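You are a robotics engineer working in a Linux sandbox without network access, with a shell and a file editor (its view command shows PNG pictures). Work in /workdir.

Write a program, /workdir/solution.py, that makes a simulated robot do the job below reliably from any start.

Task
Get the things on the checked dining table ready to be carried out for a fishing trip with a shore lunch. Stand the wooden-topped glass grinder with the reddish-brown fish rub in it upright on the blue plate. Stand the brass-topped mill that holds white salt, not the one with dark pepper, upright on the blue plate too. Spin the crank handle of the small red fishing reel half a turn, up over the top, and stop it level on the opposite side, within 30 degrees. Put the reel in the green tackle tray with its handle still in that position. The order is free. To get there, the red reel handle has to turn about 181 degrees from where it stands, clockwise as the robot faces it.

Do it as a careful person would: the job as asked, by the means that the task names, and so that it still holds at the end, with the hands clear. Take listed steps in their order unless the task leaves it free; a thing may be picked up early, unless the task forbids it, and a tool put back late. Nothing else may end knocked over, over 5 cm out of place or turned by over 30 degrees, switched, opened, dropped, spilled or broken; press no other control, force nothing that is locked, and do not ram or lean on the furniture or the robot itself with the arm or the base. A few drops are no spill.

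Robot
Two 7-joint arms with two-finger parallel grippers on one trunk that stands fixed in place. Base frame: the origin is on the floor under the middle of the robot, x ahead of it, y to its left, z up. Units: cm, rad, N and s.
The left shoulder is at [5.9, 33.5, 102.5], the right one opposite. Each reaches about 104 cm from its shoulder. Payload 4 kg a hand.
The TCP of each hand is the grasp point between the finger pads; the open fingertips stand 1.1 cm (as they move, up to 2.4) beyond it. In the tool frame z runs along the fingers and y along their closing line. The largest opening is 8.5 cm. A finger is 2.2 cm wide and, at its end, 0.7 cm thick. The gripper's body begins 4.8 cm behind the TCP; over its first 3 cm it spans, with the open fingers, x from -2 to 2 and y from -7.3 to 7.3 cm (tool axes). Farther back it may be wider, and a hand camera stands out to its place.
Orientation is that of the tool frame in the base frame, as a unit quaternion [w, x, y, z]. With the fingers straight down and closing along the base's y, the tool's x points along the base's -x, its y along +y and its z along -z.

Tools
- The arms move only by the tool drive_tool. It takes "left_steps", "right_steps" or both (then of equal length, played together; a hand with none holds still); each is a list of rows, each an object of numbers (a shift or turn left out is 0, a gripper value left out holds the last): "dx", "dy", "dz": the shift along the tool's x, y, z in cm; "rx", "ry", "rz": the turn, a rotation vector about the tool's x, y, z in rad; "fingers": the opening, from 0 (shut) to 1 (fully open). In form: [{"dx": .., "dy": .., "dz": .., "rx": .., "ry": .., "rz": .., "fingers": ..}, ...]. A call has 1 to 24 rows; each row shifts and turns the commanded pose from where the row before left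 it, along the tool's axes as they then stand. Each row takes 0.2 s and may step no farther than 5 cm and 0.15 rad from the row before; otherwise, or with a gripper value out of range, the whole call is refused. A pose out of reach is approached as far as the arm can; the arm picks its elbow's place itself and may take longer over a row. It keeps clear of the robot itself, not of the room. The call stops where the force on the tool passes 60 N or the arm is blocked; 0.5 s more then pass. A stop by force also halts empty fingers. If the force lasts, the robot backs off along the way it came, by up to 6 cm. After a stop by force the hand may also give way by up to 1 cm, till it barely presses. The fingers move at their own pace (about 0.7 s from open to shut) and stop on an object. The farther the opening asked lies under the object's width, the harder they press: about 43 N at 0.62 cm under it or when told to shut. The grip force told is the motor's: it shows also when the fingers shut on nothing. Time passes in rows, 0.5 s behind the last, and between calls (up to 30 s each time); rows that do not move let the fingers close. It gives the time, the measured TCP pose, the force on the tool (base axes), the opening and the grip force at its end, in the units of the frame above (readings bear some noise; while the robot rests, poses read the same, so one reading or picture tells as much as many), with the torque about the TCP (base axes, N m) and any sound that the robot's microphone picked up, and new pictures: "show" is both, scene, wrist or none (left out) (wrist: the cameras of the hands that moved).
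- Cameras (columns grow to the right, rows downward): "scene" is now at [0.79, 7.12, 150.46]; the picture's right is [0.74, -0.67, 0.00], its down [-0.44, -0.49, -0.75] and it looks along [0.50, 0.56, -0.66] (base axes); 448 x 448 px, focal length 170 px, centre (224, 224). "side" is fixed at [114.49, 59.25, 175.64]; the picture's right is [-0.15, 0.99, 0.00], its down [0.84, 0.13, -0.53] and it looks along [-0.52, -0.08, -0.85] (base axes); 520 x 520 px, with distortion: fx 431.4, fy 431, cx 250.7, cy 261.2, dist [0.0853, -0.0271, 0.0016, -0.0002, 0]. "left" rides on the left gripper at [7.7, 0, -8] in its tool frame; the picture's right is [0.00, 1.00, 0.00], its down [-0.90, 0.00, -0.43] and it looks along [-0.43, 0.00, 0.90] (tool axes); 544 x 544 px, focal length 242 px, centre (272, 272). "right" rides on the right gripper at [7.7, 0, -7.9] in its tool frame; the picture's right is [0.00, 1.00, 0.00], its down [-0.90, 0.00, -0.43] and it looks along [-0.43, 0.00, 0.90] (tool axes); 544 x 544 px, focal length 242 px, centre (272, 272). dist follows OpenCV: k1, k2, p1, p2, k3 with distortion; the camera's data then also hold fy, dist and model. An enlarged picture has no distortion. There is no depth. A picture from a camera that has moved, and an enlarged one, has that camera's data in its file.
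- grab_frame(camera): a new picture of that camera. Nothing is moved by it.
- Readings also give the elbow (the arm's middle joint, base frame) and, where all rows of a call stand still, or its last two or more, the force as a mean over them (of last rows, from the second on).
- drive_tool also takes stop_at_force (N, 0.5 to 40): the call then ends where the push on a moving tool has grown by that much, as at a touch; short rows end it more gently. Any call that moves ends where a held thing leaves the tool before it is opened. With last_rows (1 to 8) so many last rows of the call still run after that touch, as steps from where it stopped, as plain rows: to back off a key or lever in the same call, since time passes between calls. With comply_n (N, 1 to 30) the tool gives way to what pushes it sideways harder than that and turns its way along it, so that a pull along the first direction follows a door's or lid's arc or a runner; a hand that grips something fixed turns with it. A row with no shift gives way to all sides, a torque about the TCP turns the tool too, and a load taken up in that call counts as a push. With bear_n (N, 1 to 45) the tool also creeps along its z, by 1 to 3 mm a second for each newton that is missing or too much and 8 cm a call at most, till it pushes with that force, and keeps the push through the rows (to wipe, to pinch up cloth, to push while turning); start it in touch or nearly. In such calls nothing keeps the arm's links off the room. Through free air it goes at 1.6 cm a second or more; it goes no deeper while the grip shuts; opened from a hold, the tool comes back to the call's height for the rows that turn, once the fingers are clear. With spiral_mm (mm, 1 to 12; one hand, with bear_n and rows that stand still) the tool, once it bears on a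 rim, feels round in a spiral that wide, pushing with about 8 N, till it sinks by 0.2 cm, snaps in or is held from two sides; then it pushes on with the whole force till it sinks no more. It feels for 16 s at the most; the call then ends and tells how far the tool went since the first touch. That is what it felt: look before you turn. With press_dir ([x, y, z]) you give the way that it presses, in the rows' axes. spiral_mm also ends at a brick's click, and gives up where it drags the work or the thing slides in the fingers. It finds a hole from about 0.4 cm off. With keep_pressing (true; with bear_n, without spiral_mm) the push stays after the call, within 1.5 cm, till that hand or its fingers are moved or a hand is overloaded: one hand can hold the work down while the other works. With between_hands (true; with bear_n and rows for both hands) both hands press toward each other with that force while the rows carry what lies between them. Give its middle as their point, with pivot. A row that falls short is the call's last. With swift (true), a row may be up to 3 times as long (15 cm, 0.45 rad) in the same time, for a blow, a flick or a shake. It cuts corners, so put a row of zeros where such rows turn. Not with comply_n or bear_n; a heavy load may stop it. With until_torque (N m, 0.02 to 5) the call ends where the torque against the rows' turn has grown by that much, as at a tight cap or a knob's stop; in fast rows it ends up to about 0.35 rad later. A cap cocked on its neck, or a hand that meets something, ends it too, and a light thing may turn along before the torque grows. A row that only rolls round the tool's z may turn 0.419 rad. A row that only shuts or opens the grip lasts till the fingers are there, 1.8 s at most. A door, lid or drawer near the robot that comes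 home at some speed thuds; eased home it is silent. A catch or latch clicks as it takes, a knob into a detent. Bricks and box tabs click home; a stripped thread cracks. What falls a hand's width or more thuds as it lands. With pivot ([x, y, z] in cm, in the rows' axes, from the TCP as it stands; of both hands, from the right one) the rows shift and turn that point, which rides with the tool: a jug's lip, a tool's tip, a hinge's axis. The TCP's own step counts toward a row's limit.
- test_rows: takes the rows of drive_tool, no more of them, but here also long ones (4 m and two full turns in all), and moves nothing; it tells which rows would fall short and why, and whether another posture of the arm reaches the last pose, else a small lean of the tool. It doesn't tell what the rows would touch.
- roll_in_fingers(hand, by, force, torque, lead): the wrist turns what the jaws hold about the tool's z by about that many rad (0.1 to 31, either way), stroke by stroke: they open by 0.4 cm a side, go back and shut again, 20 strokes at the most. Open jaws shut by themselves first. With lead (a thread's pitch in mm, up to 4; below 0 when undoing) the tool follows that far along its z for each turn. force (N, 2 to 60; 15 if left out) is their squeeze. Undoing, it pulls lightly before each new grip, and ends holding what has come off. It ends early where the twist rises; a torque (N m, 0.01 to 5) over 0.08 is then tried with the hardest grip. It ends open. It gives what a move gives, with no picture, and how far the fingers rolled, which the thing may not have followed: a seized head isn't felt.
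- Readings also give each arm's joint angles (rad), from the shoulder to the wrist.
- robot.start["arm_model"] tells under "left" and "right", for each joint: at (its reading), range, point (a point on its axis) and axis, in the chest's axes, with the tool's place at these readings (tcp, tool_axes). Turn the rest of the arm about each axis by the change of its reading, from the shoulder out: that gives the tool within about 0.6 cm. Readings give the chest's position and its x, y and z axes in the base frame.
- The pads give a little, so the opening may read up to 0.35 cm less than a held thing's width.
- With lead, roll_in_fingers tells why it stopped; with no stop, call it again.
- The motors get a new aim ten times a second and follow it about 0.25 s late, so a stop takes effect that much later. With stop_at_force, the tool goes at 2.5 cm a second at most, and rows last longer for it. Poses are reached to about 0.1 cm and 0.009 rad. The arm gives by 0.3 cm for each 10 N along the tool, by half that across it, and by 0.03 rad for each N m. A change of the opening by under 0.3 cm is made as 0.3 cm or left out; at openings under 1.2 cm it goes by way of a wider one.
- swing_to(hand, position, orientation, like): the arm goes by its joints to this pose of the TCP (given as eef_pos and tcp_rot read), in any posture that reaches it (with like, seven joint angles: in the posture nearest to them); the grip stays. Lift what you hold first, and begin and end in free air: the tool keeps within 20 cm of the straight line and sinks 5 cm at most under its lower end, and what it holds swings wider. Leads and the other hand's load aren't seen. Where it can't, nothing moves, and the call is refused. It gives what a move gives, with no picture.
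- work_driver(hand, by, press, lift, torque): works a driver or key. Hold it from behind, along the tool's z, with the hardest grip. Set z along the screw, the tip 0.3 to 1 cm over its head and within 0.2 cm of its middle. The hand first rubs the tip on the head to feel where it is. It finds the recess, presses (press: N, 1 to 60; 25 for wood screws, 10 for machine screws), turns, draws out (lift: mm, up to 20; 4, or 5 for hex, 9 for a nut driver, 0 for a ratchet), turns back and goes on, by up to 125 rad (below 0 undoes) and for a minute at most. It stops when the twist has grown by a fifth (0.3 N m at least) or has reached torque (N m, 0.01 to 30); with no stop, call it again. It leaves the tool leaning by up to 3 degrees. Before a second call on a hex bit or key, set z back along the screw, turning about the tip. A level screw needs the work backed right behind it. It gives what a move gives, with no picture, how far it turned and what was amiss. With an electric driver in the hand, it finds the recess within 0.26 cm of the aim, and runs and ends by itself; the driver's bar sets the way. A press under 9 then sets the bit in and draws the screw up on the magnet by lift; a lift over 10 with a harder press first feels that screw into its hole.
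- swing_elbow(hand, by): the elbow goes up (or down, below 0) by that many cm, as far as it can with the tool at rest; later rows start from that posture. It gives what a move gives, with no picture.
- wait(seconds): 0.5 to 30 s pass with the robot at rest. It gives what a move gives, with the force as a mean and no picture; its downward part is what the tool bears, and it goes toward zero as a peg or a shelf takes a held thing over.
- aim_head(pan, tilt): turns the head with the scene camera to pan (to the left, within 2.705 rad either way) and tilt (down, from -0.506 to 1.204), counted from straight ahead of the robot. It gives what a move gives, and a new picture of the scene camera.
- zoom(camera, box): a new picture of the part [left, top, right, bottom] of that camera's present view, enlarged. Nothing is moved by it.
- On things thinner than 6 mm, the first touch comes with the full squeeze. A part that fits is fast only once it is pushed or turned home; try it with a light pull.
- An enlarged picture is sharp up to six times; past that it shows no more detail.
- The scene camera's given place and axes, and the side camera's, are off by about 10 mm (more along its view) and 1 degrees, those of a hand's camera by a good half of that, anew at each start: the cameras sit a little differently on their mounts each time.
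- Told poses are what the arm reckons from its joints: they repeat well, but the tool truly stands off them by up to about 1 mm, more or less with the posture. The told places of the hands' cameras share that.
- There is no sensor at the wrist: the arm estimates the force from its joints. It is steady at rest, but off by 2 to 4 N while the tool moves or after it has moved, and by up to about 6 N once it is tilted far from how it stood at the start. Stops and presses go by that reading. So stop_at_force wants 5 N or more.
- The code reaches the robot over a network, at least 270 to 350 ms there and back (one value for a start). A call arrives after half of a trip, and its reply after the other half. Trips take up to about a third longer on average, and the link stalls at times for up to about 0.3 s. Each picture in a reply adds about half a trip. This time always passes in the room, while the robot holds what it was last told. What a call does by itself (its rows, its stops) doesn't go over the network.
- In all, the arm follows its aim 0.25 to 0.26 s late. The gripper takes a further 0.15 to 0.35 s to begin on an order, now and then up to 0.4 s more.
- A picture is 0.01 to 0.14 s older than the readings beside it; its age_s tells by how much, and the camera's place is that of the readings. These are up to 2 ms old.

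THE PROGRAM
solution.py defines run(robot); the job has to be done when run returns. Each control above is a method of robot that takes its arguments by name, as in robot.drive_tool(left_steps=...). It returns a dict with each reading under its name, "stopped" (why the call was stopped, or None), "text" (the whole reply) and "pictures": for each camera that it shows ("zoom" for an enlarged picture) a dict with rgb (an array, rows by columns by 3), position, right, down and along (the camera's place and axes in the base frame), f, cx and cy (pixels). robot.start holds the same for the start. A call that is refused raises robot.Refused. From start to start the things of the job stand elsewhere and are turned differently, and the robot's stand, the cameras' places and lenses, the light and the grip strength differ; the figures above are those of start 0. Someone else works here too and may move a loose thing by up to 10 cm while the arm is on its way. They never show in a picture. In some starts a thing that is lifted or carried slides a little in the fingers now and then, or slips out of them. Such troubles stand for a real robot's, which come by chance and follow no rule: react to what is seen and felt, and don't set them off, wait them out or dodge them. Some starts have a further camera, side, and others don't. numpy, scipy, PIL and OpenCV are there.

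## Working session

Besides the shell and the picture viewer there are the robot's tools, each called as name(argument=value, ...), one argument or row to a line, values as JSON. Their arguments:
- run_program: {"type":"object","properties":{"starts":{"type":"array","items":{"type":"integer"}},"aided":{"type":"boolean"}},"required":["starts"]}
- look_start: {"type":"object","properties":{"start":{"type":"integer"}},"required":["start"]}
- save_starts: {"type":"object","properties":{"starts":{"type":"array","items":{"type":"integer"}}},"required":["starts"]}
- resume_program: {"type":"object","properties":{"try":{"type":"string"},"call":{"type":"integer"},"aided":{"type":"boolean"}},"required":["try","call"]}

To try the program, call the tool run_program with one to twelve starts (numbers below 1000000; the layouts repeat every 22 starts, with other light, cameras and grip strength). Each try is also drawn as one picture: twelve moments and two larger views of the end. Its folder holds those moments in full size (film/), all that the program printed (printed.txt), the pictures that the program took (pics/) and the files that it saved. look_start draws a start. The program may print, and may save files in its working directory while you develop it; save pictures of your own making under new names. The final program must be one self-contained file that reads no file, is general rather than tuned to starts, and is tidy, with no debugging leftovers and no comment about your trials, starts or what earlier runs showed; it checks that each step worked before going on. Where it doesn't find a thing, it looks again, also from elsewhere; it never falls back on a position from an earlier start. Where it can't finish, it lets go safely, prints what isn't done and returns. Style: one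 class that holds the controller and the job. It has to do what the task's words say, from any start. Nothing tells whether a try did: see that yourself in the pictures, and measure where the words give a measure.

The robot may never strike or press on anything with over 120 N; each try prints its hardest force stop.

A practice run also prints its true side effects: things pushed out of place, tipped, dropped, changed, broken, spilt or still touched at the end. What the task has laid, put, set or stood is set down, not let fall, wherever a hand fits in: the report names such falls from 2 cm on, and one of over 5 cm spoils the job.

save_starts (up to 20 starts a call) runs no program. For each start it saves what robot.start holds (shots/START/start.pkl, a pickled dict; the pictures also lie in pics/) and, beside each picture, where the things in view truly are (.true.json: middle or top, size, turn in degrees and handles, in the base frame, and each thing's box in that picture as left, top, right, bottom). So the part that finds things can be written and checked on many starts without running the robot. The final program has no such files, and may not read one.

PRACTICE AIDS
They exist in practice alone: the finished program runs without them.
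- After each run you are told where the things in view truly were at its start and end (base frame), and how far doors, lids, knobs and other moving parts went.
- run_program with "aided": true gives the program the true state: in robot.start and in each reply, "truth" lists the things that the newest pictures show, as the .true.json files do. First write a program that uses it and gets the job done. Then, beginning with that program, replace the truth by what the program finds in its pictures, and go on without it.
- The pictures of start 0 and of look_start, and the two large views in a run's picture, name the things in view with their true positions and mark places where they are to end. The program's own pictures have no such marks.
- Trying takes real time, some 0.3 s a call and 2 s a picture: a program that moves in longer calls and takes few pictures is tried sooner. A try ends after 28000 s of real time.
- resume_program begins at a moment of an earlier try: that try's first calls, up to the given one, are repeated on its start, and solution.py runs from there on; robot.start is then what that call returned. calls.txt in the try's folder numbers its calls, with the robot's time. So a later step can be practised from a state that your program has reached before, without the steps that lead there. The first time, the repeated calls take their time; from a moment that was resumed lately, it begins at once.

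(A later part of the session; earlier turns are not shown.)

run_program(
  starts=[3,8,11],
  aided=true,
)

```text
start 3: the program ran to its end; ended at 362 s after 225 calls; force stops 0; side effects: none; picture: runs/014_start3/film.png
truly, at the start (base frame, cm): spice grinder middle [100.4, 24.3, 81.8], turned 98.0 degrees; enamel plate middle [66.0, 12.4, 77.1], turned -77.0 degrees; brass salt mill middle [98.8, 13.5, 82.7], turned -8.0 degrees; red reel handle middle [64.4, -20.6, 80.0], turned to 88.9 degrees (shut 0.0, open 360.0); casting reel middle [66.8, -16.8, 79.3], turned -21.0 degrees; sorting tray middle [96.1, -42.2, 77.5], turned 121.0 degrees
truly, at the end (base frame, cm): spice grinder middle [69.8, 10.9, 82.3], turned 123.0 degrees; enamel plate middle [66.0, 12.4, 77.1], turned -77.0 degrees; brass salt mill middle [63.5, 14.0, 81.2], turned -43.0 degrees; red reel handle middle [98.1, -40.9, 80.2], turned to 280.5 degrees (shut 0.0, open 360.0); casting reel middle [95.6, -37.1, 79.7], turned 23.0 degrees; sorting tray middle [96.1, -42.2, 77.5], turned 121.0 degrees; crankbait lure middle [88.0, -61.0, 77.1], turned -18.0 degrees; crankbait lure middle [87.9, -67.8, 77.1], turned -22.0 degrees
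truly, parts that move: red reel handle turns from 0 (shut) to 360 (open) degrees: 88.9 at the start, 88.1 to 280.5 on the way, 280.5 at the end
 0.15
#114 174s track reel [ 66.8 -16.8  76. ] q 0.79 yaw -21 crank -5 kq 0.63 ERR [-0.04 -0.01  0.03] true 88.9 moved 0.04
#117 180s knob 1.44 18.0
#118 183s stroke 1.08 [-1.4, -0.3, -1.0]
#123 189s track reel [ 66.8 -16.8  76. ] q 0.78 yaw -21 crank 55 kq 0.62 ERR [-0.17  0.06  0.03] true 144.8 moved 0.08
#126 195s knob 1.44 18.2
#127 201s stroke 1.09 [-1.0, -0.9, 1.2]
#132 207s track reel [ 67.  -16.9  76. ] q 0.77 yaw -23 crank 121 kq 0.61 ERR [-0.22  0.12  0.03] true 203.6 moved 0.15
#135 213s knob 1.44 18.3
#136 216s stroke 1.04 [-1.3, 0.7, 1.9]
#141 223s track reel [ 67.1 -16.8  76. ] q 0.77 yaw -26 crank 181 kq 0.54 ERR [ 0.03 -0.01  0.03] true 266.1 moved 0.17
#143 225s plan reel tray right cost 5.3 w 4.6 [ 66.9 -16.4  80.4] tilt 38 head -54 -> [ 94.9 -37.   81.1] tilt 38 head -4
#145 229s track reel [ 67.1 -16.5  76. ] q 0.82 yaw -24 crank 175 kq 0.18 ERR [0.03 0.29 0.03] true 266.1 moved 0.30
#147 233s track reel [ 66.9 -22.3  76. ] q 0.47 yaw -61 crank 211 kq 0.00 ERR [-0.03  2.48  0.03] true 271.1 moved 5.82
Looking anew, since the reel isn't where it was expected.
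#171 272s survey clutter 4010
      plate [66.  12.3 76. ] q 0.61 ERR [-0.04 -0.1   0.03]
      tray [ 96.2 -42.3  76. ] q 0.90 yaw 121 ERR [ 0.12 -0.11  0.03]
      mill [63.7 14.  76.5] q 0.76 ERR [0.16 0.   0.03]
      grinder [69.9 10.7 76.5] q 0.80 ERR [ 0.09 -0.24  0.03]
      reel [ 67.1 -24.9  76. ] q 0.66 yaw -45 crank 185 kq 0.52 ERR [ 0.17 -0.06  0.03] true 271.1
#172 272s plan reel tray right cost 5.2 w 4.6 [ 66.9 -24.4  80.4] tilt 38 head -73 -> [ 94.9 -37.   81.1] tilt 38 head -4
#174 287s track reel [ 67.1 -24.5  76. ] q 0.84 yaw -44 crank 185 kq 0.00 ERR [0.17 0.28 0.03] true 271.1 moved 0.34
#176 290s track reel [ 67.1 -24.5  76. ] q 0.84 yaw -44 crank 185 kq 0.00 ERR [0.21 0.35 0.03] true 271.1 moved 0.08
#178 294s track reel [ 67.3 -24.4  76. ] q 0.80 yaw -44 crank 185 kq 0.00 ERR [0.36 0.42 0.03] true 279.9 moved 0.17
#199 320s down reel stopped in row 11 (r -0.26
#202 323s track reel [ 95.  -36.8  76.7] q 0.47 yaw 25 crank 200 kq 0.00 ERR [-0.65  0.33  0.33] true 280.5 moved 0.47
#225 361s survey clutter 3963
      plate [66.  12.3 76. ] q 0.60 ERR [ 0.03 -0.13  0.03]
      tray [ 96.2 -42.2  76. ] q 0.86 yaw 122 ERR [ 0.09 -0.05  0.03]
      mill [63.7 14.  76.5] q 0.76 ERR [0.17 0.01 0.03]
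      grinder [69.8 10.7 76.5] q 0.80 ERR [ 0.05 -0.21  0.03]
      reel [ 95.5 -36.9  76.7] q 0.54 yaw 24 crank 192 kq 0.59 ERR [-0.12  0.16  0.33] true 280.5
All is done.

start 8: the program ran to its end; ended at 298 s after 189 calls; force stops 0; side effects: none; picture: runs/014_start8/film.png
truly, at the start (base frame, cm): spice grinder middle [73.5, 15.1, 81.8], turned -55.0 degrees; enamel plate middle [75.8, 39.1, 77.1], turned -69.0 degrees; brass salt mill middle [98.8, 18.4, 82.7], turned -8.0 degrees; red reel handle middle [59.0, -7.1, 80.0], turned to 88.9 degrees (shut 0.0, open 360.0); casting reel middle [63.1, -9.0, 79.3], turned -105.0 degrees; sorting tray middle [73.5, -33.0, 77.5], turned -47.0 degrees
truly, at the end (base frame, cm): spice grinder middle [79.8, 39.3, 82.3], turned -30.0 degrees; enamel plate middle [75.8, 39.1, 77.1], turned -69.0 degrees; brass salt mill middle [72.6, 38.8, 81.2], turned -33.0 degrees; red reel handle middle [69.6, -30.5, 80.4], turned to 268.6 degrees (shut 0.0, open 360.0); casting reel middle [73.5, -32.8, 79.7], turned -132.0 degrees; sorting tray middle [73.5, -33.0, 77.5], turned -47.0 degrees; crankbait lure middle [88.0, -61.0, 77.1], turned -18.0 degrees; crankbait lure middle [87.9, -67.8, 77.1], turned -22.0 degrees
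truly, parts that move: red reel handle turns from 0 (shut) to 360 (open) degrees: 88.9 at the start, 88.9 to 268.6 on the way, 268.6 at the end
ow 11 (l 0.03
#55 96s track grinder [79.9 39.2 76.5] q 0.83 ERR [ 0.11 -0.09 -0.02] moved 0.08
#56 96s plan mill plate left cost 2.5 w 6.9 [98.9 18.4 81.6] tilt 63 head 0 -> [72.6 38.8 80.5] tilt 63 head -24
#58 101s track mill [99.2 18.4 77.6] q 0.61 ERR [ 0.42  0.01 -0.4 ] moved 0.05
#60 105s track mill [99.1 18.2 77.6] q 0.56 ERR [ 0.27 -0.17 -0.4 ] moved 0.24
#62 108s track mill [98.8 18.3 77.6] q 0.46 ERR [ 0.05 -0.1  -0.4 ] moved 0.24
#95 143s down mill stopped in row 12 (l -0.41
#98 147s track mill [72.9 38.7 76.5] q 0.81 ERR [ 0.27 -0.07 -0.02] moved 0.04
#99 147s crank plan left cost 0.3 pitch 15 side 1 [-42.  18.]
#101 153s track reel [63.1 -9.  76. ] q 0.80 yaw -105 crank -1 kq 0.68 ERR [-0.02 -0.01 -0.02] true 88.9 moved 0.11
#105 158s track reel [63.1 -9.  76. ] q 0.83 yaw -105 crank -1 kq 0.62 ERR [-0.02 -0.01 -0.02] true 88.9 moved 0.00
#108 164s knob 1.44 17.1
#109 167s stroke 1.05 [0.5, 1.6, 1.4]
#114 173s track reel [63.2 -9.3 76. ] q 0.83 yaw -106 crank 59 kq 0.61 ERR [-0.01  0.03 -0.02] true 145.4 moved 0.29
#117 179s knob 1.44 18.3
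#118 182s stroke 1.06 [-0.2, 0.3, 1.4]
#123 188s track reel [63.  -9.4 76. ] q 0.82 yaw -104 crank 115 kq 0.44 ERR [-0.06  0.02 -0.02] true 202.5 moved 0.19
#126 194s knob 1.44 18.8
#127 200s stroke 1.14 [-0.8, 0.0, 0.5]
#132 207s track reel [63.1 -9.4 76. ] q 0.81 yaw -106 crank 174 kq 0.47 ERR [-0.02 -0.02 -0.02] true 268.1 moved 0.05
#137 218s plan reel tray right cost 0.6 w 4.6 [63.  -9.6 80.5] tilt 14 head 74 -> [ 73.4 -33.1  81.2] tilt 14 head 48
#139 223s track reel [63.2 -9.5 76. ] q 0.55 yaw -106 crank 178 kq 0.62 ERR [ 0.13 -0.09 -0.02] true 268.1 moved 0.17
#141 227s track reel [63.3 -9.5 76. ] q 0.79 yaw -106 crank 176 kq 0.44 ERR [ 0.21 -0.09 -0.02] true 268.1 moved 0.08
#143 230s track reel [63.4 -9.5 76. ] q 0.84 yaw -106 crank 176 kq 0.55 ERR [ 0.28 -0.06 -0.02] true 268.1 moved 0.08
#162 255s down reel stopped in row 11 (r -0.29
#165 259s track reel [ 73.7 -33.   76.7] q 0.45 yaw -132 crank 185 kq 0.61 ERR [ 0.19 -0.25  0.28] true 268.6 moved 0.22
Looking anew, since the reel isn't where it was expected.
#189 297s survey clutter 4049
      plate [75.8 39.  76. ] q 0.58 ERR [-0.03 -0.13 -0.02]
      tray [ 73.5 -32.9  76. ] q 0.89 yaw 133 ERR [-0.04  0.1  -0.02]
      mill [72.7 38.8 76.5] q 0.78 ERR [ 0.09  0.03 -0.02]
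      grinder [79.8 39.2 76.5] q 0.79 ERR [ 0.04 -0.14 -0.02]
      reel [ 73.5 -32.5  76.7] q 0.56 yaw -128 crank 188 kq 0.61 ERR [-0.04  0.26  0.28] true 268.6
All is done.

start 11: the program ran to its end; ended at 314 s after 196 calls; force stops 0; side effects: none; picture: runs/014_start11/film.png
truly, at the start (base frame, cm): spice grinder middle [86.7, 12.2, 81.8], turned 76.0 degrees; enamel plate middle [77.2, 47.2, 77.1], turned -63.0 degrees; brass salt mill middle [98.8, 35.8, 82.7], turned -8.0 degrees; red reel handle middle [81.0, -15.6, 80.0], turned to 88.9 degrees (shut 0.0, open 360.0); casting reel middle [85.4, -14.5, 79.3], turned -65.0 degrees; sorting tray middle [94.8, -44.0, 77.5], turned 22.0 degrees
truly, at the end (base frame, cm): spice grinder middle [81.2, 47.9, 82.3], turned 76.0 degrees; enamel plate middle [77.2, 47.2, 77.1], turned -63.0 degrees; brass salt mill middle [74.1, 46.6, 81.2], turned -22.0 degrees; red reel handle middle [90.8, -46.2, 80.4], turned to 266.5 degrees (shut 0.0, open 360.0); casting reel middle [94.8, -44.0, 79.7], turned -72.0 degrees; sorting tray middle [94.8, -44.0, 77.5], turned 22.0 degrees; crankbait lure middle [88.0, -61.0, 77.1], turned -18.0 degrees; crankbait lure middle [87.9, -67.8, 77.1], turned -22.0 degrees
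truly, parts that move: red reel handle turns from 0 (shut) to 360 (open) degrees: 88.9 at the start, 88.8 to 266.5 on the way, 266.5 at the end
 0.14
#58 101s down grinder stopped in row 10 (l -0.01
#61 104s track grinder [81.3 47.7 76.5] q 0.83 ERR [ 0.06 -0.16 -0.04] moved 0.16
#62 104s plan mill plate left cost 1.3 w 6.9 [98.8 35.7 81.9] tilt 63 head 0 -> [73.9 46.6 80.5] tilt 63 head -12
#64 110s track mill [98.9 35.5 77.8] q 0.67 ERR [ 0.12 -0.26 -0.16] moved 0.19
#66 114s track mill [98.9 35.6 77.8] q 0.65 ERR [ 0.12 -0.22 -0.16] moved 0.04
#68 117s track mill [98.9 35.6 77.8] q 0.59 ERR [ 0.12 -0.22 -0.16] moved 0.00
#101 153s down mill stopped in row 11 (l -0.12
#104 157s track mill [74.3 46.5 76.5] q 0.80 ERR [ 0.23 -0.15 -0.04] moved 0.17
#108 170s crank plan right cost 0.6 pitch 30 side 1 [-30.  30.]
#110 174s track reel [ 85.4 -14.7  76. ] q 0.77 yaw -66 crank 4 kq 0.57 ERR [ 0.01 -0.18 -0.04] true 88.9 moved 0.11
#114 180s track reel [ 85.4 -14.5  76. ] q 0.69 yaw -66 crank 1 kq 0.58 ERR [ 0.01 -0.03 -0.04] true 88.9 moved 0.15
#117 186s knob 1.43 18.6
#118 190s stroke 1.04 [3.2, 2.3, 1.0]
#123 196s track reel [ 85.4 -14.6  76. ] q 0.68 yaw -66 crank 61 kq 0.68 ERR [-0.02 -0.06 -0.04] true 149.5 moved 0.05
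#126 203s knob 1.5 19.1
#127 207s stroke 1.04 [3.0, 0.2, 3.6]
#132 214s track reel [ 85.4 -14.5  76. ] q 0.68 yaw -65 crank 119 kq 0.66 ERR [ 0.01 -0.03 -0.04] true 205.4 moved 0.05
#135 220s knob 1.43 19.6
#136 223s stroke 1.07 [1.0, 0.4, 2.9]
#141 230s track reel [ 85.6 -14.5  76. ] q 0.68 yaw -65 crank 178 kq 0.60 ERR [ 0.06 -0.03 -0.04] true 265.4 moved 0.15
#143 232s plan reel tray right cost 8.4 w 6.0 [ 83.3 -15.6  80. ] tilt 55 head 25 -> [ 92.4 -44.7  80.7] tilt 55 head 18
#145 236s track reel [ 85.5 -14.6  76. ] q 0.81 yaw -65 crank 170 kq 0.63 ERR [ 0.03 -0.1  -0.04] true 265.4 moved 0.08
#147 240s track reel [ 85.5 -14.6  76. ] q 0.81 yaw -65 crank 168 kq 0.62 ERR [ 0.03 -0.1  -0.04] true 265.4 moved 0.00
#149 243s track reel [ 85.6 -14.6  76. ] q 0.66 yaw -65 crank 187 kq 0.50 ERR [ 0.1  -0.1  -0.04] true 265.4 moved 0.08
#170 271s down reel stopped in row 12 (r -0.31
#173 276s track reel [ 94.5 -44.2  76.7] q 0.60 yaw -72 crank 160 kq 0.57 ERR [-0.28 -0.23  0.26] true 266.5 moved 0.40
#196 314s survey clutter 4044
      plate [77.1 47.1 76. ] q 0.61 ERR [-0.08 -0.1  -0.04]
      tray [ 94.8 -44.   76. ] q 0.84 yaw 22 ERR [ 0.01  0.04 -0.04]
      mill [74.2 46.6 76.5] q 0.76 ERR [ 0.09 -0.03 -0.04]
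      grinder [81.3 47.7 76.5] q 0.79 ERR [ 0.07 -0.17 -0.04]
      reel [ 94.7 -44.   76.7] q 0.47 yaw -72 crank 174 kq 0.62 ERR [-0.13  0.    0.26] true 266.5
All is done.
```

```bash
cd /workdir; ls; wc -l src/*.py; cat build.sh; cat src/a_head.py
```

```text
base_dev.py
build.sh
cal_dev.py
collect_solution.py
dbg1.py
dbg2.py
dbg3.py
dims.py
edit.py
fing.py
hull2.py
hull_dev.py
job.py
montage.py
pics
runs
shots
show.py
show_close.py
show_survey.py
solution.py
src
start0
stats.py
survey.py
test_plan.py
test_vision.py
tune.py
v
  219 src/a_head.py
  491 src/b_vision.py
  181 src/c_plan.py
  458 src/d_job.py
   57 src/e_dev.py
 1406 total
#!/bin/sh
cd /workdir
{ cat src/a_head.py; echo; echo; cat src/b_vision.py; echo; echo; cat src/c_plan.py src/d_job.py; } > job.py
if [ "$1" = dev ]; then cat job.py src/e_dev.py > solution.py; else cp job.py solution.py; fi
python -c "import ast;ast.parse(open('/workdir/solution.py').read())"
"""Get the shore-lunch things ready: grinder and salt mill onto the plate, reel cranked and into the tray.

Lengths are in cm and angles in rad, in the base frame. A pose is a pair (position, rotation matrix).
A thing's own frame has its origin in the middle of its foot and z up. The reel's y is its crank's
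axis, with the crank on the minus side; the crank's angle is 0 towards -x and pi/2 at the top.
"""
from itertools import product
from types import SimpleNamespace

import cv2
import numpy as np
from scipy import ndimage
from scipy.optimize import least_squares
from scipy.spatial import cKDTree
from scipy.spatial.transform import Rotation
from scipy.special import expit

UP = np.array([0.0, 0.0, 1.0])
HANDS = ("left", "right")
USUAL_TABLE_HEIGHT = 76.0

SHOULDERS = {"left": np.array([5.9, 33.5, 102.5]), "right": np.array([5.9, -33.5, 102.5])}
UPPER_ARM, FOREARM, WRIST_TO_TCP = 42.08, 31.43, 30.95
FULL_OPENING = 8.5
CAMERA_IN_TOOL = np.array([7.7, 0.0, -8.0])

SPOOL_HEIGHT = 3.78
CRANK_AXIS_HEIGHT = 4.0
CRANK_RADIUS = 2.3
KNOB_Y = -6.1
KNOB_WIDTH = 1.45

HOVER, KNOB_HOVER = 11.0, 5.0       # the hand looks from this far back before it goes in
KNOB_OPENING = 3.6
RELEASE = 1.8                       # the fingers open by this much to let go
BRISK, CAREFUL, CREEPING = (4.5, 0.14), (1.8, 0.09), (0.2, 0.02)    # the step and turn of a row


class Trouble(Exception):
    """A step did not work out; the scene has to be looked at anew."""


# ---------------------------------------------------------------- geometry

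def level(heading):
    """The level unit vector at this heading."""
    return np.array([np.cos(heading), np.sin(heading), 0.0])


def heading_of(vector):
    return np.arctan2(vector[1], vector[0])


def turn(rotation_vector):
    return cv2.Rodrigues(np.asarray(rotation_vector, float))[0]


def turn_of(rotation):
    return Rotation.from_matrix(rotation).as_rotvec()


def wrap(angle):
    return (angle + np.pi) % (2 * np.pi) - np.pi


def apart(a, b):
    """The level distance between two points."""
    return float(np.hypot(a[0] - b[0], a[1] - b[1]))


def compose(a, b):
    return a[0] + a[1] @ b[0], a[1] @ b[1]


def inverse(pose):
    return -pose[1].T @ pose[0], pose[1].T


def placed(pose, points):
    return pose[0] + points @ pose[1].T


def shifted(pose, by):
    return pose[0] + by, pose[1]


def backed(pose, distance):
    """The tool pose drawn back along its fingers."""
    return shifted(pose, -distance * pose[1][:, 2])


def tool_frame(heading, tilt):
    """Fingers leaning by tilt from straight down towards heading, closing level, camera on top."""
    z = np.sin(tilt) * level(heading) - np.cos(tilt) * UP
    x = np.cos(tilt) * level(heading) + np.sin(tilt) * UP
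    return np.column_stack([x, np.cross(z, x), z])


def between(a, b, step, step_turn):
    """Evenly spaced poses after a, up to and with b."""
    rotation = turn_of(b[1] @ a[1].T)
    count = int(np.ceil(max(np.linalg.norm(b[0] - a[0]) / step, np.linalg.norm(rotation) / step_turn, 1)))
    return [(a[0] + (b[0] - a[0]) * k / count, turn(rotation * k / count) @ a[1]) for k in range(1, count + 1)]


def plane_grid(low, high, step, z):
    x, y = np.meshgrid(np.arange(low[0], high[0], step), np.arange(low[1], high[1], step), indexing="ij")
    return np.stack([x, y, np.full_like(x, z)], -1)


def box(xs, ys, zs):
    return np.array(list(product(xs, ys, zs)), float)


def lathe(*profile, sides=20):
    """Points on a body of revolution about z, from (radius, height) pairs."""
    angles = np.linspace(0, 2 * np.pi, sides, endpoint=False)
    return np.concatenate([np.c_[r * np.cos(angles), r * np.sin(angles), np.full(sides, z)] for r, z in profile])


def axle(height, *profile, x=0.0):
    """Points on a body of revolution about a level axis along y, from (radius, y) pairs."""
    return lathe(*profile)[:, [0, 2, 1]] + [x, 0, height]


# ---------------------------------------------------------------- the things and the hand

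# Convex parts, each with the colour that it shows (None: no telling colour).
SHAPES = {
    "plate": [("blue", lathe((11.15, 2.1), sides=48))],
    "tray": [("green", np.r_[box(np.linspace(-10.9, 10.9, 12), (-7.9, 7.9), (0, 3)),
                             box((-10.9, 10.9), np.linspace(-7.9, 7.9, 9), (0, 3))])],
    "grinder": [("wood", lathe((1.7, 8.65), (2.1, 9.5), (2.2, 10.5), (2.05, 11.2), (0.6, 11.6))),
                (None, lathe((2.25, 0), (2.35, 6), (1.9, 8.2)))],
    "mill": [("brass", lathe((3.3, 5.1), (3.45, 5.5), (2.0, 6.6), (0.7, 7.0))),
             (None, lathe((3.3, 0), (3.2, 5.0)))],
    "reel": [("red", axle(SPOOL_HEIGHT, (2.9, -2.72), (2.9, -1.95))),
             ("red", axle(SPOOL_HEIGHT, (2.9, 1.95), (2.9, 2.72))),
             (None, axle(SPOOL_HEIGHT, (2.33, -1.95), (2.33, 1.95))),
             (None, axle(CRANK_AXIS_HEIGHT, (0.8, -4.7), (0.8, -2.72)))],
}
KNOB = axle(0, (0.3, -4.9), (0.65, KNOB_Y), (0.35, -6.55))

# Points on the surfaces that the hand and its load have to keep clear of.
SOLIDS = {
    "plate": lathe((11.5, 2.2), (10.5, 1.9), (9.5, 1.5), (8.5, 1.0), sides=90),
    "tray": np.r_[box(np.arange(-11, 11.1, 0.5), (-8, -7.5, 7.5, 8), (1.5, 3)),
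                  box((-11, -10.5, 10.5, 11), np.arange(-8, 8.1, 0.5), (1.5, 3))],
    "grinder": lathe(*product((2.4,), np.linspace(0, 11.7, 13)), (1.2, 11.7)),
    "mill": lathe(*product((3.5,), np.linspace(0, 9.5, 11)), (2.2, 9.5), (1.0, 9.5), sides=24),
    "reel": np.r_[axle(SPOOL_HEIGHT, *product((3.0,), np.linspace(-2.8, 2.8, 5))),
                  box((-3.3, 0, 3.3), (-2.8, 0, 2.8), (0,)), box((-3, 0, 3), (-4.7, -6.8), (3.3, 4.7))],
}
FLOOR_HEIGHTS = {"plate": 0.5, "tray": 0.7}
PLATE_FLAT_RADIUS = 7.2
TRAY_HALF_INSIDE = np.array([10.4, 7.4])


def thing_at(kind, position, yaw=0.0):
    return SimpleNamespace(kind=kind, pose=(np.array(position, float), turn(yaw * UP)), crank=None)


def changed(thing, **changes):
    return SimpleNamespace(**{**vars(thing), **changes})


def crank_pin(angle):
    """Where the knob's axis passes y = 0 in the reel's frame."""
    return np.array([-CRANK_RADIUS * np.cos(angle), 0, CRANK_AXIS_HEIGHT + CRANK_RADIUS * np.sin(angle)])


def parts_of(thing):
    """The thing's convex parts in the base frame, as (colour, points)."""
    parts = SHAPES[thing.kind]
    if thing.crank is not None:
        parts = parts + [("wood", KNOB + crank_pin(thing.crank))]
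    return [(colour, placed(thing.pose, points)) for colour, points in parts]


def holds(container, point):
    """Whether the point is over the plate's hollow or the tray's floor."""
    local = (point - container.pose[0]) @ container.pose[1]
    return np.hypot(*local[:2]) < 8.0 if container.kind == "plate" else np.all(np.abs(local[:2]) < TRAY_HALF_INSIDE)


def floor_under(point, table_z, things):
    """The height of the plate's or the tray's floor at this point, or else the table's."""
    return table_z + sum(FLOOR_HEIGHTS[t.kind] for t in things if t.kind in FLOOR_HEIGHTS and holds(t, point))


def finger_reach(gap):
    """How far the fingertips stand beyond the TCP at this opening."""
    return 2.4 - 1.3 * (max(gap - 1, 0) / (FULL_OPENING - 1)) ** 2


def hand_outline(gap):
    """Convex parts that cover what a hand's camera sees of its gripper, in the tool frame."""
    tip, half = finger_reach(gap), gap / 2
    parts = [box((-3.0, 3.3), (-3.6, 3.6), (-7.0, -6.0))]
    for side in (np.array([1, 1, 1]), np.array([1, -1, 1])):
        root = box((-1.5, 2.0), (half - 0.2, half + 3.0), (tip - 3.7,))
        parts.append(side * box((-1.25, 1.25), (half - 0.15, half + 1.5), (tip - 4.0, tip + 0.15)))
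        parts.append(side * np.r_[root, box((-1.2, 1.2), (half, half + 1.5), (tip - 1.0,))])
        parts.append(side * np.r_[root, box((-2.0, 2.2), (0.4, 7.4), (-7.5,))])
    return parts




def hand_spheres(gap):
    """Spheres that cover the gripper, its camera and the wrist, as rows of x, y, z and radius in the tool frame."""
    tip, half = finger_reach(gap), gap / 2
    joint, knuckle = np.array([half + 2.2, tip - 5.0]), np.array([5.3 + 0.08 * gap, -6.3 - 0.28 * gap])
    finger = [(x, half + 0.4, tip - back, 0.4) for x, back in product((-0.72, 0.72), (0.35, 1.2, 2.0, 2.8))]
    for x in (-0.45, 0.45):
        finger += [(x, half + 1.0, tip - 3.9, 1.0), (x, *joint, 1.05), (x, *(joint + knuckle) / 2, 1.1), (x, *knuckle, 1.1)]
    body = [(0, y, -7.5, 2.0) for y in (-2.2, 0, 2.2)] + [(0, 0, -10.5, 3.9), (0, 0, -13.5, 3.9)]
    body += [(0, 0, z, 4.7) for z in range(-18, -35, -4)] + [(7.5, 0, -9.5, 3.0), (5.0, 0, -12.0, 2.5)]
    return np.r_[finger, np.array(finger) * [1, -1, 1, 1], body]
```

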